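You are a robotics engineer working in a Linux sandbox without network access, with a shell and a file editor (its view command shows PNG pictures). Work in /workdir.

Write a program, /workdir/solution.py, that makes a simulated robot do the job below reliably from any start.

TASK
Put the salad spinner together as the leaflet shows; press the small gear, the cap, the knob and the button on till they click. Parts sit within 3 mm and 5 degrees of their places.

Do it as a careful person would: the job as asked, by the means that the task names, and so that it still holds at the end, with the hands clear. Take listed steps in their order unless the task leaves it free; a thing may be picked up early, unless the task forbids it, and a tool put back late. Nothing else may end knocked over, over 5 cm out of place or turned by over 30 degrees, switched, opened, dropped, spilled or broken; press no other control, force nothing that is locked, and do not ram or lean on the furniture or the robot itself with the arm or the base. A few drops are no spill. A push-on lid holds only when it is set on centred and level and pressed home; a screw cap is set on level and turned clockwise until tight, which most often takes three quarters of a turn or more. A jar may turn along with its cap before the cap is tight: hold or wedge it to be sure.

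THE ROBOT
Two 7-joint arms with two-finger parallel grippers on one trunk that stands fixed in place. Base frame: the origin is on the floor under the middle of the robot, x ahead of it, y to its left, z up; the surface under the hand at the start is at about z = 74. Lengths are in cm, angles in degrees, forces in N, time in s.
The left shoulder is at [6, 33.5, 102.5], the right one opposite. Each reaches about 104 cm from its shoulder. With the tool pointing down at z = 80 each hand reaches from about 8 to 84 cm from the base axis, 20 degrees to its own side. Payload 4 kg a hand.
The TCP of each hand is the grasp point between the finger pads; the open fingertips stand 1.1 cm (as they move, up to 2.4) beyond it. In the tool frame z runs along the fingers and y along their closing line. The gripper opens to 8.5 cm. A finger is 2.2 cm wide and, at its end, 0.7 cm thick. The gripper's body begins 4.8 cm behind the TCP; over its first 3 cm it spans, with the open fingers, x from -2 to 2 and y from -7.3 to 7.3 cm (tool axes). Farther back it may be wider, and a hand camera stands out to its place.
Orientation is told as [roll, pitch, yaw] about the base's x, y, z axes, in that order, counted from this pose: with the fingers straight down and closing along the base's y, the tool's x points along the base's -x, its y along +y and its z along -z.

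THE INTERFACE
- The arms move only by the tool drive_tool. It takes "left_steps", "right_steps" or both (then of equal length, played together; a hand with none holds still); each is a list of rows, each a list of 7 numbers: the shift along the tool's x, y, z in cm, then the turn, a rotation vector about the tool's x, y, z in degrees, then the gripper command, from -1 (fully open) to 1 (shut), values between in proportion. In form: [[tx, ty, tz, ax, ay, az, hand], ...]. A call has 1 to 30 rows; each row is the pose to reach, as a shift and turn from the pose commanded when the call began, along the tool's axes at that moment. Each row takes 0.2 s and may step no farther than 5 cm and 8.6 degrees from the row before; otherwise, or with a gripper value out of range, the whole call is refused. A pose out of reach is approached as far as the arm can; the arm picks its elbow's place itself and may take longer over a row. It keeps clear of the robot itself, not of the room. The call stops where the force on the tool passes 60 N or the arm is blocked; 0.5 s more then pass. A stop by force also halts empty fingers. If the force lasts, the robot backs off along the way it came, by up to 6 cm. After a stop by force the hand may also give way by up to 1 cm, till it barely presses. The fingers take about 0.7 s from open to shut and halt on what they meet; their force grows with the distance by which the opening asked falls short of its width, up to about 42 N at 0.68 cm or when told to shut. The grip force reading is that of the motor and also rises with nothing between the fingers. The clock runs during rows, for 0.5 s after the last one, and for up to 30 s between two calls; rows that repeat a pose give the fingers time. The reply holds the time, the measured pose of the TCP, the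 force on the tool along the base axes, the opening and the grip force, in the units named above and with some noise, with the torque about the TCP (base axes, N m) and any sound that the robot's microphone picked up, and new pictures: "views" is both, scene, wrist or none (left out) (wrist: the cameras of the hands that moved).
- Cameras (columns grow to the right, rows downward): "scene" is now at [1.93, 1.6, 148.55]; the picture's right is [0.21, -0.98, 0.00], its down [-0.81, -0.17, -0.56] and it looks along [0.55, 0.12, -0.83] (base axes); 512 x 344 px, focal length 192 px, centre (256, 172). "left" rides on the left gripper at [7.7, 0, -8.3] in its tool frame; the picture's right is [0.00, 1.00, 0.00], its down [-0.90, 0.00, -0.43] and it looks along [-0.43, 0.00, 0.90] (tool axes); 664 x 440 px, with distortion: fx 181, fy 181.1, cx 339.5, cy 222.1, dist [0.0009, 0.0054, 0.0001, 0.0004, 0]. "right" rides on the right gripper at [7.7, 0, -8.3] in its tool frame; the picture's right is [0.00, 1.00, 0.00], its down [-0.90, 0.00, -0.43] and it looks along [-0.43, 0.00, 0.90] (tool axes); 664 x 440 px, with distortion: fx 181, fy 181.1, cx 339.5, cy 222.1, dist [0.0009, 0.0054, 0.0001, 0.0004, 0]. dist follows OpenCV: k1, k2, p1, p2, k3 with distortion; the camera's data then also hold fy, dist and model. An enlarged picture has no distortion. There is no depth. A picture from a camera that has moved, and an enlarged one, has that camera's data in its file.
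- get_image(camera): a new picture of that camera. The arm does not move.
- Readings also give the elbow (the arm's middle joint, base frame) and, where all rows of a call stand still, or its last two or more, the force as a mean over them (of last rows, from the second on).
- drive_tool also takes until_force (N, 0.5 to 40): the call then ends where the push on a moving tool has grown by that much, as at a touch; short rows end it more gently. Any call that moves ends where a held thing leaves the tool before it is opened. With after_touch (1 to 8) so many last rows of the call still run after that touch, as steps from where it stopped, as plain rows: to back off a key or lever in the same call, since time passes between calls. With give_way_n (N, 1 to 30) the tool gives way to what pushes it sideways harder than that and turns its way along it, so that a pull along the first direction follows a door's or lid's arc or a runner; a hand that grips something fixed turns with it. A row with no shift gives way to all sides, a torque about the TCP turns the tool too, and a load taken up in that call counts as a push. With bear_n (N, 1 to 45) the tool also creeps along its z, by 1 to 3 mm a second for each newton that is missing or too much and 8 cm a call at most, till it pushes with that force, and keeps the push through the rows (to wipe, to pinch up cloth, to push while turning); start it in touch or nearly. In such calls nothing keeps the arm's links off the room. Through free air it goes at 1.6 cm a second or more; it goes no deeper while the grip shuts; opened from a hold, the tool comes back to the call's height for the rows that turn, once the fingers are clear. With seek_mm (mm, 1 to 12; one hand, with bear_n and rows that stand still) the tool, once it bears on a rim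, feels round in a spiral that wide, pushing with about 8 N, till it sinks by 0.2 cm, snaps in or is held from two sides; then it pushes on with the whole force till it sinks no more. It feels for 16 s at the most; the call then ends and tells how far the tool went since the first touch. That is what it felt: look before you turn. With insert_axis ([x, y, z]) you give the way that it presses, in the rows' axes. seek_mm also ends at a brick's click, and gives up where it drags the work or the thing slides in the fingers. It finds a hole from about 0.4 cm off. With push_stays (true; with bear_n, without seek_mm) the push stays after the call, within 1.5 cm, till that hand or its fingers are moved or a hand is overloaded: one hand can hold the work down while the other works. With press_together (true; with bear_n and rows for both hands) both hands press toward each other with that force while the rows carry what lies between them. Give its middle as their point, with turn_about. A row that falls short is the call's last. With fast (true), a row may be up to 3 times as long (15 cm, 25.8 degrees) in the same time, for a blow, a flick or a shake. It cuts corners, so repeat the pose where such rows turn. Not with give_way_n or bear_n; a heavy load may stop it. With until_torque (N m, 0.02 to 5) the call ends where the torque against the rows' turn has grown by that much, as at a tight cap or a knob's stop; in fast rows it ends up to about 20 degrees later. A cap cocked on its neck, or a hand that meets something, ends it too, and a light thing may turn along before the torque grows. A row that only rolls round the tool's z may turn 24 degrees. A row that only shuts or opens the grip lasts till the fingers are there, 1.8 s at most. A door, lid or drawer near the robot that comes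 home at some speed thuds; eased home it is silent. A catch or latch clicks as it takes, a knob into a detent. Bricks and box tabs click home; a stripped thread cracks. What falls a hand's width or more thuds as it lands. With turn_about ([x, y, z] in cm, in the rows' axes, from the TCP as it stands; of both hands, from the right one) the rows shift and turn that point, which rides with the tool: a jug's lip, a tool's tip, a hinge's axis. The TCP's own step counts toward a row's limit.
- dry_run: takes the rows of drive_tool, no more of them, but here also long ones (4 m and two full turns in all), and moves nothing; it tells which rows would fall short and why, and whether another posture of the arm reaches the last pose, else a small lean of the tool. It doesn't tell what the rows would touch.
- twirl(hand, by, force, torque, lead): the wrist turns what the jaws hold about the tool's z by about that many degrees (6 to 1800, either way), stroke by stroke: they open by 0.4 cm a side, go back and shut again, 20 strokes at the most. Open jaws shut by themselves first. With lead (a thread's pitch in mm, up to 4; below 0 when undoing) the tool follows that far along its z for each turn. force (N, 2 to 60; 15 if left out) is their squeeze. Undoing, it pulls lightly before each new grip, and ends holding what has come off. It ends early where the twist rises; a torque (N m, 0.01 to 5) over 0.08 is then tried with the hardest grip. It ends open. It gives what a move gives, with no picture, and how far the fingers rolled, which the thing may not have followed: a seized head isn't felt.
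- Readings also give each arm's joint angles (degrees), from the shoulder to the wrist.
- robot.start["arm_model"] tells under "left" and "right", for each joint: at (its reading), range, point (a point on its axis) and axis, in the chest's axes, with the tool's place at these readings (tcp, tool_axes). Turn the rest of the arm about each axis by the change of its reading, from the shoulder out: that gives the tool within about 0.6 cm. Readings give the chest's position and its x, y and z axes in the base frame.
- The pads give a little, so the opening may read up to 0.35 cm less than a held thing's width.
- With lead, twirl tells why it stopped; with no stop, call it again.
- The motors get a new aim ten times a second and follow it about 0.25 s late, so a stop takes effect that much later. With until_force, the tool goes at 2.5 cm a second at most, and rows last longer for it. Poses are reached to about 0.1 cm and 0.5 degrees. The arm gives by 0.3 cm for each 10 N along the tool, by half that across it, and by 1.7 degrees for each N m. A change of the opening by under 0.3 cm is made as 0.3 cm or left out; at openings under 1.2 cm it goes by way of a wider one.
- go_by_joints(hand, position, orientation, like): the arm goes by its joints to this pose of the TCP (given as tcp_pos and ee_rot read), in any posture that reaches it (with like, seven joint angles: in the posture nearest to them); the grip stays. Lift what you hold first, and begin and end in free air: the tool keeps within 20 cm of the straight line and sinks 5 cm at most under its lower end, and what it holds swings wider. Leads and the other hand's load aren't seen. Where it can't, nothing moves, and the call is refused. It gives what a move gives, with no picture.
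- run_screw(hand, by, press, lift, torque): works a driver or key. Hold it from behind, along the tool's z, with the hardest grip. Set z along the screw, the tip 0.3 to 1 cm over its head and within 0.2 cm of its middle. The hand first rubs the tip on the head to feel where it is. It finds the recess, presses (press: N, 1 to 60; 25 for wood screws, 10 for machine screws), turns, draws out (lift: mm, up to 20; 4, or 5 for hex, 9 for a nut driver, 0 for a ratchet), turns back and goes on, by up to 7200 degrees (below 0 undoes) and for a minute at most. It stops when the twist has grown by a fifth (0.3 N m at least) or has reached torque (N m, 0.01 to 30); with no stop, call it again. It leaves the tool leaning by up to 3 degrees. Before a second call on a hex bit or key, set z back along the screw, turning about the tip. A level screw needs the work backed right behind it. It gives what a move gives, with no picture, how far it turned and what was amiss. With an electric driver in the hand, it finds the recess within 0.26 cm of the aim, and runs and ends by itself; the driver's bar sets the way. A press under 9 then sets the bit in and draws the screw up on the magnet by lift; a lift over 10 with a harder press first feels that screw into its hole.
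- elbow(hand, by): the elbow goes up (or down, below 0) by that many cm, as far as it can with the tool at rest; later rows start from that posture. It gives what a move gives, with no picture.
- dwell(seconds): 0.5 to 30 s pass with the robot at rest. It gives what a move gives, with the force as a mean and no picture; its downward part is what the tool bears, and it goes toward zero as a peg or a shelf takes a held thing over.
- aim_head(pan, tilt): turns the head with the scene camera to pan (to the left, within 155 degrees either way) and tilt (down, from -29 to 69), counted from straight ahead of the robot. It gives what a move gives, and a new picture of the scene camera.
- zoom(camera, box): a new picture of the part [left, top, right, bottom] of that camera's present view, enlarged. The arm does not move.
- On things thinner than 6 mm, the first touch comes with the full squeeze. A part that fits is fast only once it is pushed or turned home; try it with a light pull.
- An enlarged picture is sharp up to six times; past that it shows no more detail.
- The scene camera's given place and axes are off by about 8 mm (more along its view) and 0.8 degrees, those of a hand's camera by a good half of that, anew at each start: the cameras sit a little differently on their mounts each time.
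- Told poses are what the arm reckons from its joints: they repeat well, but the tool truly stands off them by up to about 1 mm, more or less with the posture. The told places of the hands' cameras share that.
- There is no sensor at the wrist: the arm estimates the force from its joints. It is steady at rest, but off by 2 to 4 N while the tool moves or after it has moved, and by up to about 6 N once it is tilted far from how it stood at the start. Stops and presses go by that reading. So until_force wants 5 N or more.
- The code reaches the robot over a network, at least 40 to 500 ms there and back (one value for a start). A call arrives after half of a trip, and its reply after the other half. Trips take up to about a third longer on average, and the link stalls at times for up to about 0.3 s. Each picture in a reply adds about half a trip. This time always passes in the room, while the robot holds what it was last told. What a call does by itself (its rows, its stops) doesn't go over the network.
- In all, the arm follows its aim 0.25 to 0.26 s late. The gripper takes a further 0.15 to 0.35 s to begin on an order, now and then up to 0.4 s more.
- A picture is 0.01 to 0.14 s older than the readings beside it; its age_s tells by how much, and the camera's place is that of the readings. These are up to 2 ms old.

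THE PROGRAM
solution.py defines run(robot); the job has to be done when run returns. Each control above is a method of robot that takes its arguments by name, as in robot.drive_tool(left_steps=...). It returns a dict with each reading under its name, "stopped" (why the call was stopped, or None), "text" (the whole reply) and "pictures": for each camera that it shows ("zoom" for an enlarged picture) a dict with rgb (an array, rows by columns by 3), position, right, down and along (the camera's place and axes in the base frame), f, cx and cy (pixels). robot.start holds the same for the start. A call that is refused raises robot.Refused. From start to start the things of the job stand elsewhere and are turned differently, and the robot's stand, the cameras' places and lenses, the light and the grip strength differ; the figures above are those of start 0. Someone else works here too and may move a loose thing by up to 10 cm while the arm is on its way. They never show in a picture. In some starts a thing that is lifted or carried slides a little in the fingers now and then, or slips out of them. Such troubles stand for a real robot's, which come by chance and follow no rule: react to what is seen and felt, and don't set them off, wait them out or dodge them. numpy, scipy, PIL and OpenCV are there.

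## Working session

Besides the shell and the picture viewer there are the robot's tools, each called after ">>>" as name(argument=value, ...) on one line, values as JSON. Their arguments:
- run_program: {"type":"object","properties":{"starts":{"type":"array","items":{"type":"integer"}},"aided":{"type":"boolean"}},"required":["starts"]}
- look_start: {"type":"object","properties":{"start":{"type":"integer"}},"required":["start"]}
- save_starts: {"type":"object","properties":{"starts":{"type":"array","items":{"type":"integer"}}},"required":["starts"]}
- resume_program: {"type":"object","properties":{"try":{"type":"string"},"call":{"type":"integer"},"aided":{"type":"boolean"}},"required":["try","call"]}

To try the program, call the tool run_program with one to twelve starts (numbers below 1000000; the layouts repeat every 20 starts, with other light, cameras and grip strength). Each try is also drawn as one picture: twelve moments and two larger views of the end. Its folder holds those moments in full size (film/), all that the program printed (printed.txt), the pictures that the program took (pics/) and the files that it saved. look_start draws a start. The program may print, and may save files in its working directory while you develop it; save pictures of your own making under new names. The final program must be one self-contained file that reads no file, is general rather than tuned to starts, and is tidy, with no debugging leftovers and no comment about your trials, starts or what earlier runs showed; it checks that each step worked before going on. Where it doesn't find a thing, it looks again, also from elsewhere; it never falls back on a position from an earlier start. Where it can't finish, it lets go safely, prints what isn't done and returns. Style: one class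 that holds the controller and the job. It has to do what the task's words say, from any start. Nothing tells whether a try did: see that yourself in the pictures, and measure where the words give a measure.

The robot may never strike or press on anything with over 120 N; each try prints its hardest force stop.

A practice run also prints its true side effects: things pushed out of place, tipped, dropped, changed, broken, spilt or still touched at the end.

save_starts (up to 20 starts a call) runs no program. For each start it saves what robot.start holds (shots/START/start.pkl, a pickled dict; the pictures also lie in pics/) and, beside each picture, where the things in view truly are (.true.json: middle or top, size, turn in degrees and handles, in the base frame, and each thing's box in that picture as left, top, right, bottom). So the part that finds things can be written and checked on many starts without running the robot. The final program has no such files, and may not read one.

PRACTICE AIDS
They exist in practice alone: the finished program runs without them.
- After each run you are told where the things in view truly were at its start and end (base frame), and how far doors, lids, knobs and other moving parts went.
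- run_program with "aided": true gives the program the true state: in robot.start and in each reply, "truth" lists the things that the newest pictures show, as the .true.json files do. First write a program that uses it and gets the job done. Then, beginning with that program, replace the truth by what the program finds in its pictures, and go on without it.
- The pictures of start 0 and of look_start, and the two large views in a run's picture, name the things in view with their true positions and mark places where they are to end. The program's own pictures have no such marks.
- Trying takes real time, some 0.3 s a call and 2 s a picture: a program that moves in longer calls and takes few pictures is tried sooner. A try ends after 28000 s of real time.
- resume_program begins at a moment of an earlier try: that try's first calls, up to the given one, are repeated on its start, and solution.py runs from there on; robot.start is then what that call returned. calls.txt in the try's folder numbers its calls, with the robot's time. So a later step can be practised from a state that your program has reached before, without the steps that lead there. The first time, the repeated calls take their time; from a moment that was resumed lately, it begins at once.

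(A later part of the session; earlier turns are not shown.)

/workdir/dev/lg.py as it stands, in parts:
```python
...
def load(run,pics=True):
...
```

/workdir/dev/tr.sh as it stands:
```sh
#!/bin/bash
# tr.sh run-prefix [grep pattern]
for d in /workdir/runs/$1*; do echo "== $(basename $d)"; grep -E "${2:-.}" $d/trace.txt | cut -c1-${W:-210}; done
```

```bash
cd /workdir; W=190 dev/tr.sh 014_start111 'STEP|plan|MISHAP|here|scan|end |base sound|press' | head -90
```

```text
== 014_start111
11 r scan lid [[56.8, -38.7, 74.0]] [56.8, -37.8, 75.9]
31 l scan cover [[56.6, 20.0, 74.0]] [55.1, 20.1, 74.7]
49 l STEP basket t 114.2
55 l plan basket seat pick [33.  9. 85.  0. -0. 90.] put [54. -1. 86.  0.  0. 54.] tips [0.  0.  8.4] p0 h1.50 0.6s 1 dry
59 l here basket [33.18  8.69 73.99] t0.1 y0 sup 0.90 204/227 st0.00 err [-0.02 -0.02 -0.01] T0 d [0.02 0.01 0.01] w 2.24
67 l   base sound False 0.09 67/593 [53.62 -0.37 74.25]
67 l MISHAP RuntimeError: the spinner is no longer where it was @ ['bring', 'bring', 'set_on'] [8.7, 48.0, -40.6, 36.6, 29.8, 101.5, 94.5]
77 l STEP basket t 169.8
85 l scan bowl [[48.0, -7.5, 74.0], [71.3, -19.1, 74.0], [74.8, -20.1, 74.0]] [47.8, -7.7, 79.3]
95 l plan basket seat pick [33.  9. 85.  0. -0. 75.] put [48. -8. 86.  0.  0. 45.] tips [0.  0.  8.4] p0 h1.50 0.6s 1 dry
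99 l here basket [33.24  8.69 74.  ] t0.0 y0 sup 0.91 208/229 st0.00 err [ 0.04 -0.01  0.  ] T0 d [ 0.02 -0.05 -0.  ] w 2.06
109 l   base sound True 0.74 431/581 [47.8  -7.67 73.93]
109 l   base sound True 0.74 431/581 [47.8  -7.67 73.93]
122 l STEP cover t 248.5
128 l plan cover seat pick [ 55.  20.  77.   0.  -0. 120.] put [48. -8. 86.  0.  0. 45.] tips [0.   0.   0.42] p0 h0.90 0.5s 1 dry
132 l here cover [55.06 20.08 74.  ] t0.1 y0 sup 0.94 166/177 st0.00 err [-0.04 -0.02 -0.  ] T0 d [ 0.02  0.01 -0.01] w 4.23
141 l   base sound True 0.81 306/367 [47.8  -7.65 74.97]
141 l   base sound True 0.86 324/368 [47.79 -7.65 74.99]
157 l STEP lid t 314.5
165 r plan lid seat pick [ 52. -38.  78.  -0.   0. -59.] put [ 43.  -8.  88.   0.   0. -58.] tips [5.   0.   1.35] p0 h1.50 0.8s 1 dry
170 r here lid [ 56.69 -37.69  73.99] t0.1 y-179 sup 0.88 320/363 st0.00 err [-0.11  0.11  0.04] T0 d [-0.    0.    0.01] w 2.34
179 r   base sound True 0.83 249/278 [47.61 -7.58 83.15]
179 r   base sound True 0.92 252/266 [47.61 -7.57 83.15]
195 r STEP small gear t 391.7
202 r plan small gear seat pick [  41.  -20.   78.    0.   -0. -120.] put [ 48.  -8.  88.   0.   0. -58.] tips [0.   0.   0.95] p0 h0.95 1.3s 1 dry
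206 r here small gear [ 40.65 -20.25  74.71] t0.1 y-0 sup 0.00 0/0 st0.00 err [-0.15  0.06  0.06] T0 d [0. 0. 0.] w 3.15
206 r MISHAP RuntimeError: the small gear is no longer where it was @ ['bring', 'bring', 'pick'] [-3.1, 34.0, -32.2, 118.8, 30.9, 35.2, 9.5]
208 r STEP small gear t 422.0
214 r either_end small gear [ 40.65 -20.24  74.7 ] t0.2 y-0 sup 0.82 142/169 st0.01 err [-0.14  0.06  0.05] T0 
215 r plan small gear seat pick [  41.  -20.   78.    0.   -0. -120.] put [ 48.  -8.  88.   0.   0. -58.] tips [0.   0.   0.95] p0 h0.95 0.4s 1 dry
219 r here small gear [ 40.65 -20.24  74.7 ] t0.2 y-0 sup 0.00 0/0 st0.00 err [-0.14  0.06  0.05] T0 d [0. 0. 0.] w 3.15
219 r MISHAP RuntimeError: the small gear is no longer where it was @ ['bring', 'bring', 'pick'] [-2.2, 33.9, -31.2, 118.9, 30.6, 35.0, 9.9]
221 r STEP small gear t 450.6
227 l either_end small gear [ 40.82 -20.28  74.61] t0.2 y-0 sup 0.72 131/165 st0.02 err [ 0.02  0.01 -0.04] T0 
228 l plan small gear seat pick [ 41. -20.  78.  -0.  -0.  75.] put [48. -8. 88.  0.  0. 45.] tips [0.   0.   0.95] p0 h0.95 0.4s 1 dry
232 l here small gear [ 40.82 -20.29  74.65] t0.4 y-0 sup 0.83 94/113 st0.00 err [0.02 0.   0.  ] T0 d [ 0.01  0.   -0.04] w 3.15
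241 l   base sound True 0.86 780/898 [47.78 -7.59 83.76]
241 l   base sound True 0.77 47/60 [47.82 -7.66 74.93]
256 l either_end small gear [47.78 -7.66 85.02] t0.0 y-29 sup 0.87 147/168 st0.01 err [-0.02 -0.06 -0.03] T0 
267 l press small gear 6 10 14 17* 19 -0
267 l STEP large gear t 536.2
276 r plan large gear seat pick [  40.  -42.   78.   -0.    0. -143.] put [ 43.  -8.  88.   0.   0. -88.] tips [0.   0.   0.95] p0 h0.80 0.7s 1 dry
281 r here large gear [ 39.97 -41.95  74.72] t0.2 y67 sup 0.86 111/129 st0.00 err [-0.13  0.05  0.07] T0 d [-0.01 -0.01 -0.01] w 3.95
290 r   base sound True 0.83 734/880 [47.68 -7.6  83.85]
290 r   base sound True 0.86 710/822 [47.68 -7.6  83.86]
302 r STEP cap t 605.4
318 r plan cap seat pick [ 30. -25.  78.  -0. -12. -90.] put [ 42.  -7.  90.   0. -12. -55.] tips [0.   0.   0.48] p-12 h0.85 1.5s 1 dry
322 r here cap [ 29.56 -25.03  74.67] t0.2 y-0 sup 0.94 113/120 st0.00 err [-0.14  0.06  0.02] T0 d [-0.02  0.    0.02] w 3.43
330 r   base sound True 0.73 546/719 [47.68 -7.59 83.83]
330 r   base sound True 0.81 164/201 [42.67 -7.71 84.97]
343 r either_end cap [42.66 -7.66 86.91] t0.2 y35 sup 0.79 160/195 st0.02 err [-0.13  0.04 -0.04] T0 
353 r press cap 7 12 17* 19 -0
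353 r STEP knob t 697.4
358 r either_end knob [ 26.21 -34.72  74.94] t75.5 y-40 sup 0.85 165/188 st0.01 err [-0.12  0.06 -0.03] T75 
360 r MISHAP RuntimeError: there is no way to take the knob @ ['bring', 'bring', 'choose', 'choose'] [-44.2, 21.2, -55.2, 110.7, 20.8, 58.9, 81.1]
362 r STEP knob t 714.5
367 r either_end knob [ 26.2  -34.69  74.99] t75.4 y-39 sup 0.90 154/168 st0.02 err [-0.12  0.09  0.02] T75 
369 r MISHAP RuntimeError: there is no way to take the knob @ ['bring', 'bring', 'choose', 'choose'] [-43.4, 20.0, -52.0, 111.1, 18.0, 57.6, 84.7]
371 r STEP knob t 736.4
377 l either_end knob [ 26.33 -34.78  74.92] t75.6 y-40 sup 0.91 205/222 st0.02 err [ 0.    0.   -0.05] T75 
379 l MISHAP RuntimeError: there is no way to take the knob @ ['bring', 'bring', 'choose', 'choose'] [39.7, 53.4, -53.9, 58.0, 40.8, 84.8, 74.4]
381 l STEP knob t 764.6
388 l MISHAP RuntimeError: a pose was out of reach @ ['bring', 'bring', 'locate', 'measure', 'views_of', 'travel', 'go'] [60.9, 58.1, -43.6, 64.7, 38.5, 70.6, -10.3]
390 l STEP knob t 792.6
396 r either_end knob [ 26.2  -34.72  74.97] t75.3 y-39 sup 0.79 152/178 st0.01 err [-0.13  0.06 -0.  ] T75 
398 r MISHAP RuntimeError: there is no way to take the knob @ ['bring', 'bring', 'choose', 'choose'] [-39.5, 18.0, -46.2, 111.4, 15.3, 56.7, 87.5]
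400 r STEP knob t 814.6
405 r either_end knob [ 26.18 -34.7   74.97] t75.4 y-39 sup 0.91 156/169 st0.02 err [-0.15  0.08 -0.  ] T75 
407 r MISHAP RuntimeError: there is no way to take the knob @ ['bring', 'bring', 'choose', 'choose'] [-42.9, 20.0, -52.0, 111.0, 18.4, 57.9, 84.0]
409 r STEP knob t 836.4
415 l either_end knob [ 26.32 -34.76  74.93] t75.5 y-40 sup 0.91 203/222 st0.01 err [-0.    0.02 -0.04] T75 
417 l MISHAP RuntimeError: there is no way to take the knob @ ['bring', 'bring', 'choose', 'choose'] [39.7, 54.2, -54.5, 57.0, 41.3, 85.6, 75.0]
419 l STEP knob t 864.8
426 l MISHAP RuntimeError: a pose was out of reach @ ['bring', 'bring', 'locate', 'measure', 'views_of', 'travel', 'go'] [60.6, 57.8, -43.8, 65.8, 38.7, 69.9, -10.5]
428 l STEP knob t 892.1
434 r either_end knob [ 26.19 -34.72  74.96] t75.3 y-39 sup 0.81 154/177 st0.01 err [-0.14  0.07 -0.01] T75 
436 r MISHAP RuntimeError: there is no way to take the knob @ ['bring', 'bring', 'choose', 'choose'] [-38.9, 18.2, -46.1, 111.2, 15.7, 57.0, 87.0]
438 r STEP knob t 914.7
443 r either_end knob [ 26.18 -34.71  74.96] t75.4 y-39 sup 0.93 156/168 st0.02 err [-0.15  0.08 -0.01] T75 
445 r MISHAP RuntimeError: there is no way to take the knob @ ['bring', 'bring', 'choose', 'choose'] [-43.3, 20.1, -52.3, 111.0, 18.5, 57.6, 83.9]
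447 r STEP knob t 936.6
453 l either_end knob [ 26.33 -34.76  74.94] t75.6 y-40 sup 0.91 206/224 st0.02 err [ 0.01  0.02 -0.04] T75 
455 l MISHAP RuntimeError: there is no way to take the knob @ ['bring', 'bring', 'choose', 'choose'] [39.2, 53.9, -55.0, 58.0, 41.4, 85.0, 74.3]
457 l STEP knob t 966.6
464 l MISHAP RuntimeError: a pose was out of reach @ ['bring', 'bring', 'locate', 'measure', 'views_of', 'travel', 'go'] [60.7, 58.0, -43.8, 65.3, 38.6, 70.3, -10.3]
466 l STEP knob t 994.4
472 r either_end knob [ 26.19 -34.72  74.98] t75.3 y-39 sup 0.77 152/180 st0.02 err [-0.14  0.07  0.01] T75 
474 r MISHAP RuntimeError: there is no way to take the knob @ ['bring', 'bring', 'choose', 'choose'] [-38.5, 18.5, -46.0, 110.8, 15.8, 57.5, 86.6]
476 r STEP knob t 1016.8
```

View /workdir/runs/014_start111/film.png

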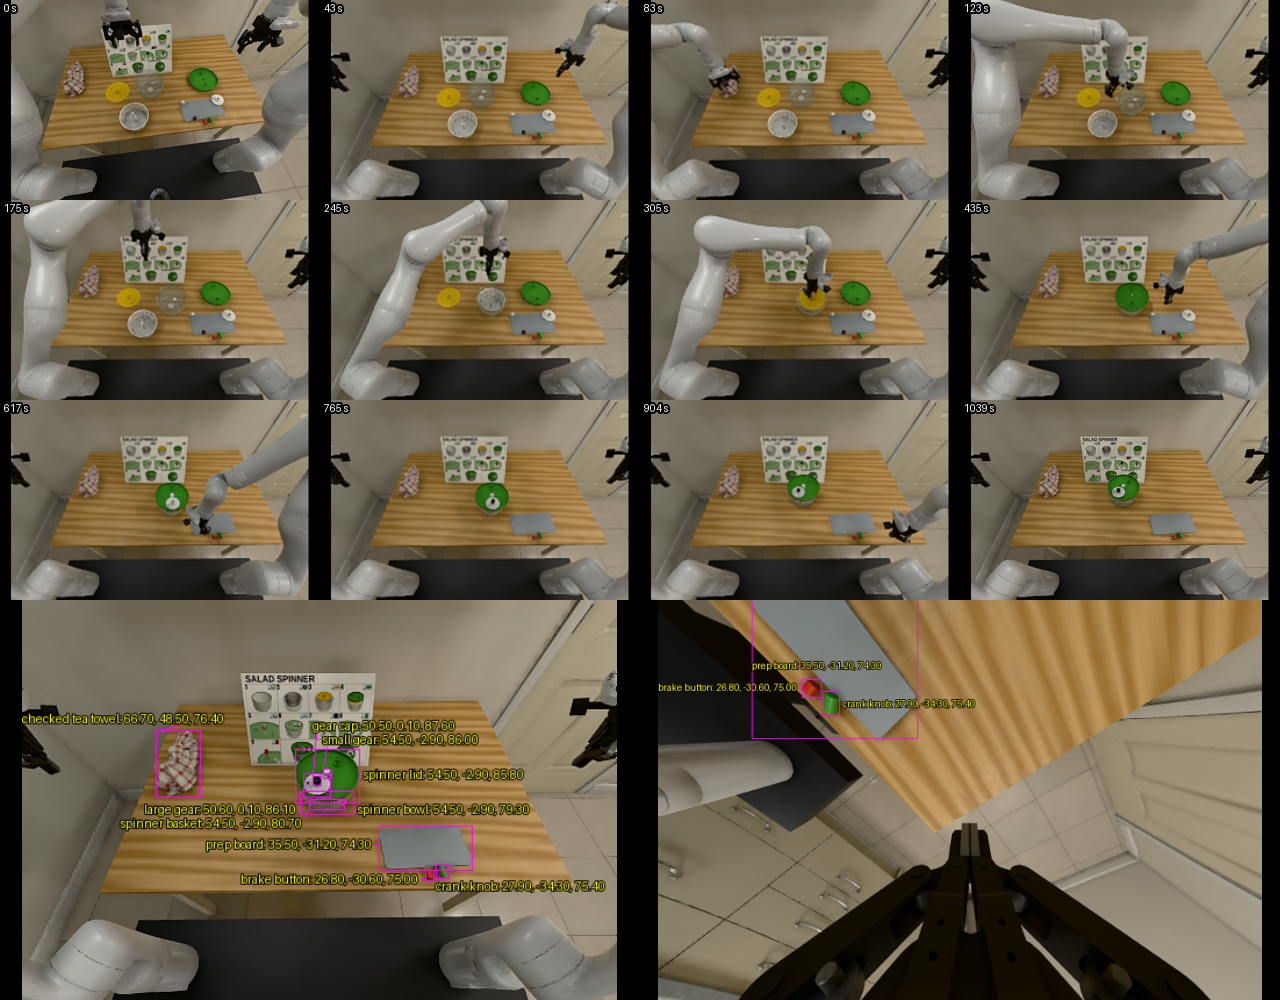

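```bash
cd /workdir; cat dev/lg.py; cat dev/off.py; python3 - <<'E'
import pickle,numpy as np
f=open('runs/014_start111/log.pkl','rb'); last=None
while True:
    try: n,name,kw,r=pickle.load(f)
    except EOFError: break
    for t in r.get('truth',[]):
        if t['name']=='spinner bowl':
            c=(t['centre'],t.get('turn'))
            if last is None or np.abs(np.array(c[0])-last[0]).max()>0.15: print(n,name,r.get('t'),c)
            last=c
    if 371<=n<=392 or 409<=n<=428:
        if 'left_tcp_pos' in r: print(n,name,r['t'],r['left_tcp_pos'],r['left_ee_rot'],'el',r['left_elbow'],r['left_force'],r.get('stopped'),r.get('heard'))
E
```

```text
import pickle,glob,cv2
def path(run): return run if '/' in run else sorted(glob.glob(f'/workdir/runs/{run}*'))[0]
def load(run,pics=True):
    out=[]
    with open(path(run)+'/log.pkl','rb') as f:
        while True:
            try: out.append(pickle.load(f))
            except (EOFError,pickle.UnpicklingError): break
            for p in out[-1][3].get('pictures',{}).values():
                if pics and p['rgb'].ndim<3: p['rgb']=cv2.imdecode(p['rgb'],1)
    return out
# offline helpers
import glob,sys,pickle
src=''.join(open(f).read() for f in sorted(glob.glob('/workdir/src/[a-l]_*.py')))
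exec(compile(src,'core','exec'))
from lg import load
class views_of:
    """lazy: V[n] -> view"""
    def __init__(s,run,mounts=None):
        s.raw={}; s.mounts=mounts or {}; last=None; T={}
        import re,lg
        if mounts is None:
            try:
                for m in re.finditer(r'^\d+ (.) fit_large.* sup (\S+) .*mount \[(.*?)\] \[(.*?)\]',open(lg.path(run)+'/trace.txt').read(),re.M):
                    if float(m[2])>.45: s.mounts[{'l':'left','r':'right'}[m[1]]]=np.r_[np.radians(np.fromstring(m[3],sep=' ')),np.fromstring(m[4],sep=' ')]
            except FileNotFoundError: pass
        for n,name,kw,r in load(run,pics=False):
            if 'left_tcp_pos' in r: last=r
            T={**T,**{t['name']:t for t in r.get('truth',[])}}
            if name=='zoom': s.raw[n]=(kw,r,last,T)
            if name=='aim_head': s.raw[n]=({'camera':'scene'},{'pictures':{'zoom':r['pictures']['scene']}},last,T)
    def __iter__(s): return iter(s.raw)
    def __getitem__(s,n):
        kw,r,last,T=s.raw[n]; h=kw['camera']; tool=op=None
        if h!='scene': tool=tool_frame(np.array([*last[h+'_tcp_pos'],*last[h+'_ee_rot']])); op=last[h+'_gripper_width']
        p=r['pictures']['zoom']; v=make_view({**p,'rgb':cv2.imdecode(p['rgb'],1)},s.mounts.get(h,np.zeros(6)),tool,op); v.hand=h; v.truth=T
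        return v
def bgr(v): return v.rgb[...,::-1].astype(np.uint8)
def overlay(cam,shape,frame,others=(),im=None,gamma=1):
    if im is None: im=(255*(cam.rgb[...,::-1]/255)**gamma).astype(np.uint8).copy()
    _,px,n=expected_edges(cam,shape,frame,others); o,w=nearest_edges(cam,px,n,2.5)
    for (u,v),a,b in zip(px,o,w): cv2.circle(im,(int(round(u)),int(round(v))),1,(255,0,255) if abs(a)<1.2 and b>.4 else (255,255,0),-1)
    return im
def sheet(ims,path='/workdir/pics/m.png',cols=3,sc=1,labels=None,flip=True):
    ims=[cv2.resize(i[::-1,::-1] if flip else i,(int(664*sc),int(440*sc)),interpolation=cv2.INTER_AREA) for i in ims]
    for i,l in zip(ims,labels or []): cv2.putText(i,str(l),(3,13),0,.45,(0,0,0),3); cv2.putText(i,str(l),(3,13),0,.45,(0,255,255),1)
    while len(ims)%cols: ims.append(0*ims[0])
    cv2.imwrite(path,np.vstack([np.hstack(ims[i:i+cols]) for i in range(0,len(ims),cols)]))
def show(f): 
    return f"p={f.frame.p.round(3)} tilt={tilt_of(f.frame):.2f} az={azimuth(f.frame.R[:,2]):.0f} yaw={azimuth(f.frame.R[:,0]):.1f} sup={f.support:.2f} {f.confirmed:.0f}/{f.expected} strain={f.strain:.3f}"+('' if f.mount is None else f" mount {np.degrees(f.mount[:3]).round(2)} {f.mount[3:].round(3)}")
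TN={'bowl':'spinner bowl','basket':'spinner basket','cover':'basket cover','lid':'spinner lid','small gear':'small gear','large gear':'large gear','cap':'gear cap','knob':'crank knob','button':'brake button'}
def dataset():
    for run,raw,mounts in pickle.load(open('/workdir/dev/ds.pkl','rb')):
        V=views_of.__new__(views_of); V.raw=raw; V.mounts=mounts; yield run,V
0 start 0.0 ([53.6, -1.5, 79.3], None)
53 drive_tool 122.6 ([49.7, -5.6, 79.3], None)
54 zoom None ([49.5, -5.9, 79.3], None)
55 dry_run None ([47.8, -7.7, 79.3], None)
371 go_by_joints 736.4 [42.97, 58.96, 103.97] [-0.2, 0.0, 124.8] el [13.89, 48.3, 140.9] [-1.4, -0.5, 1.4] None None
372 drive_tool 742.1 [39.9, -20.18, 103.96] [0.2, -0.1, -17.1] el [30.6, 8.49, 126.32] [1.3, -0.2, 0.1] None None
373 drive_tool 750.9 [42.11, -24.18, 84.08] [0.1, -0.2, -17.1] el [34.89, 6.3, 117.51] [-0.4, -1.2, 2.7] None None
375 drive_tool 753.2 [27.93, -32.23, 84.15] [0.0, 0.2, -17.3] el [26.81, -0.89, 116.3] [-1.0, 0.4, 0.9] None None
376 drive_tool 754.2 [27.82, -32.31, 83.35] [-0.2, 0.3, -17.4] el [27.0, -0.89, 116.0] [-0.6, -0.5, 2.4] None None
378 drive_tool 757.4 [35.61, -19.11, 94.74] [-0.3, -0.1, 22.4] el [32.3, 12.23, 127.98] [-1.1, -1.3, -1.2] None None
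380 drive_tool 760.7 [24.55, 0.35, 107.95] [-0.3, -0.2, 22.3] el [20.79, 31.6, 141.81] [0.9, -2.7, 0.0] None None
381 go_by_joints 764.6 [42.97, 59.03, 103.92] [0.0, 0.1, 125.1] el [13.89, 48.59, 140.78] [1.0, -2.3, 1.4] None None
382 drive_tool 770.7 [34.37, -23.2, 103.83] [0.2, -0.2, 87.7] el [26.79, 6.2, 127.42] [-1.5, -0.6, 0.1] None None
383 drive_tool 779.9 [36.61, -26.74, 83.23] [-0.1, 0.1, 87.9] el [30.98, 3.78, 119.6] [-1.5, 0.1, 1.7] None None
385 drive_tool 782.7 [16.99, -26.72, 84.1] [-0.1, 0.1, 87.9] el [23.8, 2.32, 125.1] [-0.3, 0.3, 0.2] None None
386 drive_tool 783.6 [17.01, -26.72, 84.08] [-0.1, 0.1, 87.9] el [23.89, 2.3, 125.09] [-0.3, 0.3, 0.2] None None
387 drive_tool 784.4 [17.02, -26.73, 84.08] [-0.1, 0.1, 87.9] el [23.89, 2.3, 125.09] [-0.3, 0.3, 0.2] None None
388 drive_tool 785.2 [17.02, -26.73, 84.09] [-0.1, 0.1, 87.9] el [23.89, 2.3, 125.09] [-0.3, 0.4, 0.2] None None
389 drive_tool 786.1 [17.03, -26.76, 84.75] [-0.1, 0.1, 87.9] el [23.81, 2.39, 125.29] [0.0, 1.2, -0.3] None None
390 go_by_joints 792.6 ([54.5, -2.9, 79.3], None)
390 go_by_joints 792.6 [42.97, 58.98, 104.02] [0.2, 0.1, 125.3] el [14.01, 48.5, 140.79] [0.6, -2.3, 0.2] None None
391 drive_tool 796.0 [42.97, 58.99, 104.02] [0.2, 0.1, 125.3] el [13.99, 48.6, 140.81] [-0.1, -1.8, -0.4] None None
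392 drive_tool 804.4 [42.98, 58.99, 104.02] [0.2, 0.1, 125.3] el [13.99, 48.6, 140.81] [0.4, -1.6, -0.2] None None
409 go_by_joints 836.4 [42.97, 58.99, 104.02] [0.2, 0.1, 125.3] el [13.99, 48.48, 140.8] [0.0, -1.3, -0.4] None None
410 drive_tool 842.4 [39.32, -20.24, 103.71] [0.3, 0.1, -17.7] el [30.6, 8.7, 126.38] [-2.2, -0.7, 0.7] None None
411 drive_tool 851.1 [42.27, -24.11, 84.02] [-0.2, 0.0, -17.1] el [35.19, 6.49, 117.21] [-1.7, -1.2, 4.7] None None
413 drive_tool 853.4 [27.92, -32.3, 84.04] [0.1, -0.1, -16.9] el [26.8, -0.89, 116.11] [-1.8, -1.2, -1.3] None None
414 drive_tool 854.4 [27.81, -32.31, 83.27] [0.0, 0.0, -17.1] el [26.99, -0.91, 115.91] [-1.5, -0.1, 0.3] None None
416 drive_tool 857.6 [35.75, -19.2, 94.57] [0.0, 0.2, 22.1] el [32.5, 12.01, 127.5] [-1.2, -1.8, -0.2] None None
418 drive_tool 860.9 [24.7, 0.48, 108.01] [-0.3, 0.0, 22.1] el [21.3, 31.7, 141.71] [-0.8, -1.7, 1.1] None None
419 go_by_joints 864.8 [43.02, 59.01, 104.03] [0.0, 0.2, 125.0] el [13.9, 48.49, 140.8] [-0.2, -1.4, 0.3] None None
420 drive_tool 870.8 [34.58, -23.15, 103.74] [0.3, -0.5, 88.0] el [26.8, 6.01, 127.21] [-0.8, -0.5, 2.3] None None
421 drive_tool 879.8 [36.46, -26.83, 83.26] [-0.2, 0.0, 88.0] el [30.79, 3.71, 119.6] [0.3, -0.8, 2.2] None None
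423 drive_tool 882.6 [16.97, -26.56, 84.11] [-0.2, 0.4, 87.7] el [24.02, 2.49, 125.28] [-0.1, -1.5, 0.7] None None
424 drive_tool 883.5 [16.99, -26.55, 84.07] [-0.1, 0.4, 87.7] el [24.02, 2.49, 125.28] [-0.1, -1.5, 0.5] None None
425 drive_tool 884.3 [16.99, -26.56, 84.08] [-0.1, 0.4, 87.7] el [24.02, 2.49, 125.28] [0.0, -1.6, 0.7] None None
426 drive_tool 885.2 [16.99, -26.56, 84.08] [-0.1, 0.4, 87.7] el [24.02, 2.49, 125.28] [-0.2, -1.7, 0.7] None None
427 drive_tool 886.0 [16.98, -26.61, 84.49] [-0.1, 0.4, 87.7] el [23.92, 2.61, 125.42] [0.0, -1.2, -0.9] None None
428 go_by_joints 892.1 [42.98, 58.98, 104.01] [0.0, 0.1, 125.1] el [13.99, 48.38, 140.81] [-0.7, -1.4, -0.8] None None
```

```bash
cd /workdir; python3 - <<'E'
import pickle,numpy as np
f=open('runs/014_start111/log.pkl','rb'); last=None
while True:
    try: n,name,kw,r=pickle.load(f)
    except EOFError: break
    if n in (385,386,389,390):
        print(n,name,len(kw.get('left_steps',[])),np.round(kw.get('left_steps',[[0]])[-1],1),r['text'][:420].replace('\n',' | '),'...',r['text'][-250:].replace('\n',' | ') if n==389 else '')
E
W=190 dev/tr.sh 014_start110 'plan|MISHAP|held|here knob|scan|end ' | tail -50; W=190 dev/tr.sh 014_start106 'plan|MISHAP|feel|here knob|end ' | tail -22
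```

```text
385 drive_tool 9 [ 0.8 22.7 -0.8 -0.1 -0.1 -0.   1. ] t: 782.7 | left_tcp_pos: [16.99, -26.72, 84.1] | left_ee_rot: [-0.1, 0.1, 87.9] | left_force: [-0.3, 0.3, 0.2] | left_wrist_torque: [0.04, -0.01, -0.07] | left_gripper_width: 0.0 | left_grip_force: 30.5 | left_joint angles: [61.0, 58.1, -43.6, 64.8, 38.5, 70.6, -10.3] | left_elbow: [23.8, 2.32, 125.1] | left hand out of reach, approached as far as the arm can: row 9 (row 9: the arm would meet the other arm; short by 3.1 cm and 0.0 deg ... 
386 drive_tool 1 [ 0.1  3.1  0.1 -0.1 -0.1 -0.   1. ] t: 783.6 | left_tcp_pos: [17.01, -26.72, 84.08] | left_ee_rot: [-0.1, 0.1, 87.9] | left_force: [-0.3, 0.3, 0.2] | left_wrist_torque: [0.05, -0.01, -0.06] | left_gripper_width: 0.0 | left_grip_force: 30.5 | left_joint angles: [60.9, 58.2, -43.6, 64.7, 38.5, 70.6, -10.3] | left_elbow: [23.89, 2.3, 125.09] | left hand out of reach, approached as far as the arm can: row 1 (row 1: the arm would meet the other arm; short by 3.1 cm and 0.0 d ... 
389 drive_tool 14 [-22.6   5.  -24.    0.    0.    0.    1. ] t: 786.1 | left_tcp_pos: [17.03, -26.76, 84.75] | left_ee_rot: [-0.1, 0.1, 87.9] | left_force: [0.0, 1.2, -0.3] | left_wrist_torque: [0.0, 0.26, 0.02] | left_gripper_width: 0.0 | left_grip_force: 30.7 | left_joint angles: [61.0, 57.7, -43.8, 64.3, 38.2, 71.4, -10.0] | left_elbow: [23.81, 2.39, 125.29] | left hand out of reach, approached as far as the arm can: row 1 (row 1: the arm would meet the other arm; short by 2.6 cm and 0.0 deg ... 81.7, 15.6, 78.9, 76.3] | right_elbow: [13.89, -48.41, 140.8] | left joints allow a turn about the tool's z of: [0.0, -200.0] | chest position: [0.01, 0.01, 102.47] | chest axes: [[1.0, 0.0, 0.0], [0.0, 1.0, 0.0], [0.0, 0.0, 1.0]] | head pan, tilt: [0.1, 56.0]
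390 go_by_joints 0 [0] t: 792.6 | left_tcp_pos: [42.97, 58.98, 104.02] | left_ee_rot: [0.2, 0.1, 125.3] | left_force: [0.6, -2.3, 0.2] | left_wrist_torque: [0.48, 0.27, 0.07] | left_gripper_width: 0.0 | left_grip_force: 30.4 | left_joint angles: [-60.6, 25.1, -39.1, 81.4, 15.6, 79.2, 75.9] | left_elbow: [14.01, 48.5, 140.79] | right_tcp_pos: [42.95, -58.98, 104.03] | right_ee_rot: [0.0, 0.1, -124.9] | right_force: [-0.3, -0.5, -0.7] | right_wrist_torque: [0.16, - ... 
58 l plan basket seat pick [ 48.  35.  85.  -0.  -0. 135.] put [59. 12. 86.  0.  0. 68.] tips [0.  0.  8.4] p0 h1.50 0.6s 1 dry
73 l held basket [58.92 12.18 78.14] t0.6 y-67 sup 0.88 146/166 st0.00 err [ 0.06 -0.05  0.04] T0 d [-0.06 -0.14  0.15] w 1.0
92 l plan cover seat pick [ 67.  37.  77.   0.  -0. 135.] put [59. 12. 86.  0.  0. 68.] tips [0.   0.   0.42] p0 h0.90 0.5s 1 dry
104 l MISHAP RuntimeError: a move was stopped: stopped in row 16 (left hand): the held thing left the tool; the commanded pose is now the measured one @ ['bring', 'bring', 'set_on', 'measure
115 l scan cover [[70.9, 22.8, 74.0]] [69.6, 23.5, 74.7]
121 l plan cover seat pick [ 70.  24.  77.  -0.   0. 210.] put [59. 12. 86.  0.  0. 68.] tips [0.   0.   0.42] p0 h0.90 0.6s 1 dry
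140 l held cover [58.33 11.43 88.45] t0.7 y-142 sup 0.85 118/138 st0.00 err [ 0.03 -0.06 -0.05] T1 d [-0.04 -0.01  0.06] w 2.92
161 r plan lid seat pick [  65.  -16.   78.    0.    0. -204.] put [  60.    7.   88.    0.    0. -194.] tips [5.   0.   1.35] p0 h1.50 1.0s 1 dry
178 r held lid [57.8  11.52 88.69] t3.7 y-72 sup 0.44 105/236 st0.00 err [-0.07  0.05  1.34] T6 d [-0.31  0.09 -1.02] w 1.16
183 r held lid [58.28 11.52 86.25] t1.8 y-71 sup 0.79 192/244 st0.00 err [-0.    0.06  0.  ] T2 d [-0.05  0.02  0.94] w 1.16
215 l plan small gear stage t20 pick [ 35. -20.  77.  -0. -14.  -7.] put [ 57. -15.  77.  -0.  65. 136.] tips [-0.55  0.05  2.05] p85 h0.85 3.8s 3 dry
230 l held small gear [ 57.77 -15.9   77.37] t19.2 y142 sup 0.89 71/79 st0.00 err [ 0.02 -0.13 -0.04] T20 d [0.06 0.09 0.05] w 1.89
243 r either_end small gear [ 58.26 -16.39  76.4 ] t159.5 y91 sup 0.23 25/99 st0.01 err [ 0.7  -0.93  0.41] T0 
244 r plan small gear seat pick [  57.  -16.   78.    0.   12. -120.] put [ 58.  11.  89.   0.  12. -79.] tips [0.   0.   1.18] p12 h0.70 1.3s 1 dry
264 r held small gear [58.18 11.51 88.49] t0.5 y41 sup 0.76 80/106 st0.00 err [-0.02  0.01  0.04] T1 d [ 0.03 -0.14  0.01] w 1.89
276 r either_end small gear [58.31 11.5  85.13] t0.4 y41 sup 0.76 124/154 st0.01 err [0.   0.1  0.08] T0 
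300 r plan large gear seat pick [  47.  -27.   78.    0.   -0. -110.] put [  60.    7.   88.    0.    0. -176.] tips [0.   0.   0.95] p0 h0.80 0.8s 1 dry
315 r held large gear [59.86  6.64 89.73] t0.7 y-132 sup 0.82 67/82 st0.00 err [-0.05  0.04 -0.02] T0 d [-0.12 -0.04  0.04] w 2.64
339 l plan cap seat pick [41. -5. 77. -0. -0. 75.] put [60.  7. 89.  0.  0. 64.] tips [0.   0.   0.25] p0 h1.10 2.0s 1 dry
354 l held cap [60.12  6.48 89.62] t0.6 y-12 sup 0.79 80/101 st0.00 err [ 0.01 -0.01 -0.13] T0 d [ 0.02 -0.11 -0.04] w 2.16
366 l either_end cap [60.01  6.54 86.83] t0.1 y-12 sup 0.72 133/180 st0.02 err [ 0.01 -0.07 -0.12] T0 
383 l either_end knob [ 39.54 -15.79  76.07] t111.0 y141 sup 0.70 149/199 st0.01 err [ 0.09 -0.08 -0.04] T111 
386 l plan knob stage t0 pick [ 37. -15.  77.   0. -46. -12.] put [ 60. -10.  76.   0.  65. 172.] tips [-0.69  0.13  1.15] p65 h1.50 4.6s 3 dry
390 l here knob [ 39.52 -15.86  76.11] t110.9 y141 sup 0.87 101/116 st0.00 err [ 0.07 -0.14  0.  ] T111 d [-0.03 -0.07 -0.04] w 3.28
398 l held knob [62.06 -9.97 77.08] t0.7 y-177 sup 0.94 80/85 st0.00 err [ 0.05 -0.08  0.08] T0 d [ 0.09 -0.   -0.01] w 2.08
411 r either_end knob [61.95 -9.86 73.98] t0.2 y-177 sup 0.81 130/156 st0.02 err [ 0.05  0.04 -0.02] T0 
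412 r plan knob seat pick [  62.  -10.   77.    0.   -0. -102.] put [  58.    5.   89.    0.    0. -114.] tips [0.  0.  0.8] p0 h1.50 0.5s 1 dry
416 r here knob [61.95 -9.87 74.  ] t0.3 y-177 sup 0.77 90/117 st0.00 err [ 0.04  0.03 -0.  ] T0 d [-0.01 -0.01 -0.02] w 3.35
428 r held knob [58.44  4.69 89.19] t0.3 y171 sup 0.24 18/76 st0.00 err [-0.06 -0.32  1.19] T6 d [0.12 0.08 0.12] w 2.04
428 r MISHAP RuntimeError: the knob does not sit well in the fingers @ ['bring', 'bring', 'set_on', 'check_grip'] [24.6, 55.8, -33.6, 45.5, 27.4, 84.1, 17.9]
431 r held knob [62.09 -9.85 76.68] t0.7 y-177 sup 0.24 19/76 st0.00 err [-0.01 -0.27  1.18] T7 d [0.19 0.09 0.13] w 2.04
443 r plan knob stage t0 pick [  61.  -14.   77.    0.   45. -108.] put [ 55. -17.  77.  -0. -45. -43.] tips [-0.03 -0.09  0.93] p-45 h1.50 4.7s 3 dry
447 r here knob [ 62.04 -11.18  75.07] t88.8 y-17 sup 0.66 96/145 st0.00 err [ 0.02 -0.    0.1 ] T90 d [ 0.03  0.02 -0.03] w 3.45
454 r held knob [ 55.95 -17.88  76.91] t0.3 y66 sup 0.80 76/95 st0.00 err [0.05 0.11 0.01] T0 d [ 0.07  0.02 -0.1 ] w 2.08
467 r either_end knob [ 56.03 -18.01  73.97] t0.3 y66 sup 0.84 137/161 st0.01 err [ 0.03  0.   -0.03] T0 
468 r plan knob seat pick [  56.  -18.   77.    0.   -0. -114.] put [  58.    5.   89.    0.    0. -114.] tips [0.  0.  0.8] p0 h1.50 0.4s 1 dry
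472 r here knob [ 56.03 -17.96  74.  ] t0.3 y66 sup 0.79 92/117 st0.00 err [0.02 0.05 0.  ] T0 d [ 0.04 -0.03 -0.03] w 3.48
487 r held knob [58.21  4.77 89.28] t0.3 y66 sup 0.75 66/88 st0.00 err [ 0.01  0.06 -0.02] T0 d [ 0.05 -0.03 -0.02] w 2.08
498 r either_end knob [58.2   4.66 85.91] t0.3 y66 sup 0.70 126/170 st0.02 err [0.01 0.06 0.01] T0 
515 l either_end button [46.26 -3.57 74.87] t90.5 y-5 sup 0.79 197/239 st0.02 err [ 0.06 -0.07 -0.14] T90 
518 l plan button stage t90 pick [46. -2. 77.  0.  0. 85.] put [40. -0. 77.  0.  0. -5.] tips [0.05 0.7  1.25] p-90 h1.50 4.1s 3 dry
531 l held button [38.74  0.11 77.89] t90.6 y-94 sup 0.84 127/151 st0.00 err [ 0.04 -0.08 -0.12] T90 d [0.16 0.   0.03] w 1.96
543 l either_end button [38.76  0.09 74.87] t90.6 y-95 sup 0.79 156/185 st0.03 err [ 0.06  0.   -0.14] T90 
546 l plan button stage t20 pick [ 40.  -0.  77.  -0.  -6. 175.] put [ 60. -10.  76.   0.  65. 172.] tips [0.05 0.7  1.25] p85 h1.50 4.1s 3 dry
557 l held button [61.58 -9.87 77.2 ] t19.8 y-94 sup 0.95 54/57 st0.00 err [ 0.05 -0.12 -0.07] T20 d [-0.09 -0.    0.03] w 1.96
570 r either_end button [61.62 -9.95 74.48] t22.1 y-92 sup 0.17 25/142 st0.00 err [ 0.93 -0.02  0.4 ] T0 
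571 r plan button seat pick [  61.  -10.   77.    0.   12. -105.] put [ 57.  16.  88.   0.  12. -75.] tips [0.   0.   1.11] p12 h0.80 3.9s 1 dry
588 r held button [56.71 16.59 87.73] t1.1 y30 sup 0.93 54/58 st0.00 err [ 0.01  0.06 -0.07] T0 d [ 0.03  0.06 -0.04] w 1.96
601 r either_end button [56.62 16.56 85.08] t0.4 y30 sup 0.88 70/79 st0.01 err [ 0.02  0.06 -0.02] T0 
615 l end 1495s robot t 1300.8 {'drive_tool': 1279, 'go_by_joints': 64, 'aim_head': 1, 'zoom': 89, 'dry_run': 13}
299 l here knob [ 36.81 -13.55  74.96] t89.9 y-7 sup 0.91 106/116 st0.00 err [-0.1  -0.03 -0.04] T90 d [-0.02  0.    0.02] w 3.28
301 l feel left 0.48 F [1.4, -1.0, 8.0] 
302 l MISHAP RuntimeError: the fingers met something beside the knob @ ['bring', 'bring', 'pick'] [61.4, 70.7, -13.5, 38.1, 24.0, 95.0, 26.0]
310 l either_end knob [ 36.82 -13.58  74.98] t89.9 y-7 sup 0.89 154/173 st0.02 err [-0.08 -0.07 -0.01] T90 
313 l plan knob stage t20 pick [ 37. -15.  77.   0.  -5.  83.] put [ 56.  -9.  77.  -0.  65. 140.] tips [-0.01 -0.1   1.25] p85 h1.50 3.4s 3 dry
317 l here knob [ 36.85 -13.54  74.93] t90.2 y-7 sup 0.90 117/130 st0.00 err [-0.05 -0.02 -0.07] T90 d [-0.05 -0.03  0.05] w 3.28
322 l feel left 0.07 F [1.3, 1.1, 1.2] 
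329 l feel left 0.92 F [-2.3, 1.1, 0.3] 
340 l either_end knob [57.54 -9.6  74.69] t20.4 y56 sup 0.11 18/160 st0.01 err [ 1.4  -0.88  0.58] T0 
341 l plan knob seat pick [57. -9. 77. -0.  0. 90.] put [60. 10. 89.  0.  0. 37.] tips [0.  0.  0.8] p0 h1.50 1.5s 1 dry
345 l here knob [56.56 -9.18 73.95] t0.1 y-0 sup 0.83 95/115 st0.00 err [-0.04 -0.08 -0.05] T0 d [ 0.02 -0.01 -0.  ] w 3.43
347 l feel left 0.06 F [0.7, 0.3, 0.6] 
361 l feel left 0.65 F [1.3, 0.6, 1.0] 
369 l either_end knob [59.77 10.12 85.86] t0.1 y-54 sup 0.78 129/160 st0.01 err [-0.03  0.02 -0.04] T0 
374 l feel left 0.74 F [1.2, 0.7, 1.8] 
386 l either_end button [40.66 -3.25 74.6 ] t0.1 y0 sup 0.89 91/99 st0.05 err [-0.05 -0.06 -0.1 ] T0 
387 l plan button seat pick [41. -3. 78. -0. -0. 90.] put [65. 21. 88.  0.  0. 78.] tips [0.   0.   0.88] p0 h1.05 0.6s 1 dry
393 l feel left 0.09 F [1.3, 0.0, 1.8] 
406 l feel left 0.56 F [1.1, 1.4, 1.2] 
413 l either_end button [65.24 20.78 84.99] t0.2 y-12 sup 0.95 70/73 st0.00 err [-0.06 -0.02 -0.11] T0 
418 l feel left 0.81 F [0.7, 0.6, 1.4] 
429 l end 1124s robot t 887.9 {'drive_tool': 979, 'go_by_joints': 24, 'aim_head': 2, 'zoom': 77, 'dry_run': 10}
```

```bash
cd /workdir; cat dev/t14.py; cat dev/lay2.py; python3 dev/lay2.py 2>&1 | cut -c1-230 | head -24
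```

```text
import glob,time
exec(''.join(open(f).read() for f in sorted(glob.glob('/workdir/src/[a-y]_*.py'))))
class F(SpinnerJob):
    def __init__(s,hand,where,built,spots):
        s.hand=hand; s.where=where; s.built=built; s.held=None; s.leaflet=np.zeros((0,3)); s.floor={}; s.attempt=0; s.mishaps=Counter(); s.sp=spots
    def can_follow(s,t): return True
    def free_spots(s,n): return [np.array([*p,74.]) for p in s.sp]
def lie(name,x,y,tilt,az,floor=74):
    f=frame_about(name,np.array([x,y,76.]),heading(az)*np.sin(np.radians(tilt))+UP*np.cos(np.radians(tilt))); return moved(f,UP*(floor-lowest_point(name,f)))
def stack(x,y,yaw):
    W={'bowl':upright(x,y,74),'basket':upright(x,y,75),'cover':upright(x,y,83.05),'lid':upright(x,y,83.8,yaw)}
    W['large gear']=upright(*place(W['lid'],[5,0,1.1]),yaw-60); return W
if __name__=='__main__':
  for name,tilt in (('cap',180),('button',180),('knob',180),('small gear',180),('small gear',99),('cap',90),('button',90),('knob',90)):
    for az in ((0,) if tilt==180 else (0,90,180,270)):
        W=stack(58,5,-100); W[name]=lie(name,38,-20,tilt,az); j=F('right',W,list(W)[:5],[(55,-20),(50,-14),(48,-28)]); out=[]; t=time.time()
        for i in range(4):
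            try: g,goal,seat=j.choose(name)
            except RuntimeError: out.append('NONE'); break
            out.append(f"p{g.pitch} h{g.hold:.2f} sl{angle_between(compose(W[name],g.tool).R[:,2],-UP):.0f}>"+('seat' if seat else f't{tilt_of(goal):.0f}'))
            if seat: break
            c=middle_of(name,goal); W[name]=lie(name,c[0],c[1],0 if tilt_of(goal)<45 else 99 if name=='small gear' else 90,azimuth(goal.R[:,2]))
        print(name,tilt,az,out,f'{time.time()-t:.0f}s')
import json,sys
N={'spinner bowl':'bowl','spinner lid':'lid','prep board':'brd','large gear':'LG','small gear':'sg','gear cap':'cap','crank knob':'kn','brake button':'bt'}
for s in range(20):
    T={}
    for c in ['scene','left','right']:
        for t in json.load(open(f'shots/{s}/pics/000_{c}.true.json'))['things']: T[t['name']]=t
    o=[]
    for n,k in N.items():
        if n not in T: o.append(k+' ?'); continue
        t=T[n]; x,y,z=t['centre']
        o.append(f"{k} {x:.0f},{y:.0f}"+(f",{z-74:.1f}/{t['tilt']:.0f}" if k not in('bowl','lid','brd') else f"@{t['yaw']:.0f}" if k=='brd' else ''))
    print(s,' '.join(o))
0 bowl 57,7 lid 64,-14 brd 45,-18@-95 LG 46,-28,1.8/0 sg 45,-7,1.7/0 cap 39,-8,1.1/26 kn 43,-14,1.7/90 bt 37,-30,1.1/0
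1 bowl 56,18 lid 64,-9 brd 44,-12@-92 LG 46,-23,1.8/0 sg 50,2,1.4/22 cap 46,-9,1.4/0 kn 50,-5,1.7/90 bt 41,-12,1.8/0
2 bowl 55,13 lid 66,-17 brd 41,-18@-86 LG 40,-23,1.8/0 sg 40,-8,1.7/0 cap 34,-15,1.2/30 kn 51,-2,1.0/90 bt 42,-14,1.8/0
3 bowl 58,-5 lid 63,-30 brd 43,-31@-84 LG 44,-38,1.8/0 sg 37,-30,1.7/0 cap 37,-41,1.1/25 kn 49,-27,1.7/90 bt 43,-28,1.8/0
4 bowl 64,-0 lid 74,-34 brd 44,-26@-90 LG 47,-38,1.8/0 sg 52,-20,1.4/22 cap 35,-39,0.7/180 kn 34,-25,1.0/90 bt 39,-32,1.8/0
5 bowl 54,-4 lid 68,-39 brd 41,-32@-88 LG 42,-44,1.8/0 sg 47,-18,1.4/24 cap 40,-18,1.2/30 kn 33,-22,1.0/90 bt 46,-30,1.8/0
6 bowl 64,16 lid 65,-7 brd 44,-12@-90 LG 47,-17,1.8/0 sg 37,-9,1.4/23 cap 52,0,1.1/23 kn 37,-15,1.0/90 bt 41,-3,1.8/0
7 bowl 51,10 lid 50,-14 brd 30,-16@-90 LG 34,-24,1.8/0 sg 22,-8,1.4/22 cap 24,-25,1.4/0 kn 36,1,1.0/90 bt 26,-2,1.0/90
8 bowl 60,1 lid 61,-23 brd 40,-26@-90 LG 42,-34,1.8/0 sg 37,-11,1.1/99 cap 41,-18,1.4/0 kn 34,-15,1.7/90 bt 38,-23,1.8/0
9 bowl 50,13 lid 55,-15 brd 34,-18@-87 LG 34,-22,1.8/0 sg 40,-3,1.0/0 cap 36,-15,1.4/0 kn 41,-12,1.4/105 bt 31,-6,1.8/0
10 bowl 59,12 lid 64,-11 brd 45,-17@-97 LG 47,-27,1.8/0 sg 36,-21,1.1/99 cap 41,-5,1.4/0 kn 38,-15,1.5/111 bt 46,-2,1.0/90
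11 bowl 54,-2 lid 57,-38 brd 36,-31@-88 LG 40,-42,1.8/0 sg 41,-20,1.7/0 cap 30,-25,1.4/0 kn 28,-34,1.4/76 bt 27,-31,1.0/90
12 bowl 47,12 lid 55,-24 brd 34,-21@-90 LG 37,-28,1.8/0 sg 28,-8,1.4/24 cap 29,-12,1.4/0 kn 45,-20,1.0/90 bt 37,-16,1.8/0
13 bowl 52,22 lid 60,-18 brd 34,-12@-94 LG 36,-24,1.8/10 sg 38,-3,1.7/0 cap 29,-3,1.4/0 kn 37,-9,2.4/0 bt 29,-7,1.8/0
14 bowl 48,6 lid 55,-19 brd 34,-22@-90 LG 33,-30,1.8/0 sg 41,-15,1.7/0 cap 31,-8,1.1/22 kn 38,-10,1.7/90 bt 26,-15,1.0/90
15 bowl 56,8 lid 64,-20 brd 44,-22@-90 LG 48,-27,1.8/0 sg 49,-12,1.7/0 cap 39,-24,1.4/0 kn 49,-18,1.7/90 bt 43,-18,1.8/0
16 bowl 46,16 lid 49,-10 brd 30,-12@-90 LG 33,-23,1.8/0 sg 35,-3,1.7/0 cap 27,2,1.1/25 kn 38,-7,1.0/90 bt 21,-6,1.0/90
17 bowl 60,15 lid 66,-8 brd 44,-14@-91 LG 48,-20,1.8/0 sg 49,-6,1.7/0 cap 39,-1,1.1/26 kn 45,-7,1.7/90 bt 50,1,1.1/0
18 bowl 54,14 lid 61,-12 brd 40,-17@-88 LG 40,-24,1.8/0 sg 38,-15,1.7/0 cap 33,-13,1.2/30 kn 41,-32,1.0/90 bt 37,-8,1.8/0
19 bowl 43,5 lid 59,-29 brd 30,-23@-91 LG 31,-28,1.8/0 sg 22,-28,1.4/23 cap 34,-13,1.4/0 kn 31,-18,1.7/90 bt 36,-17,1.8/0
```

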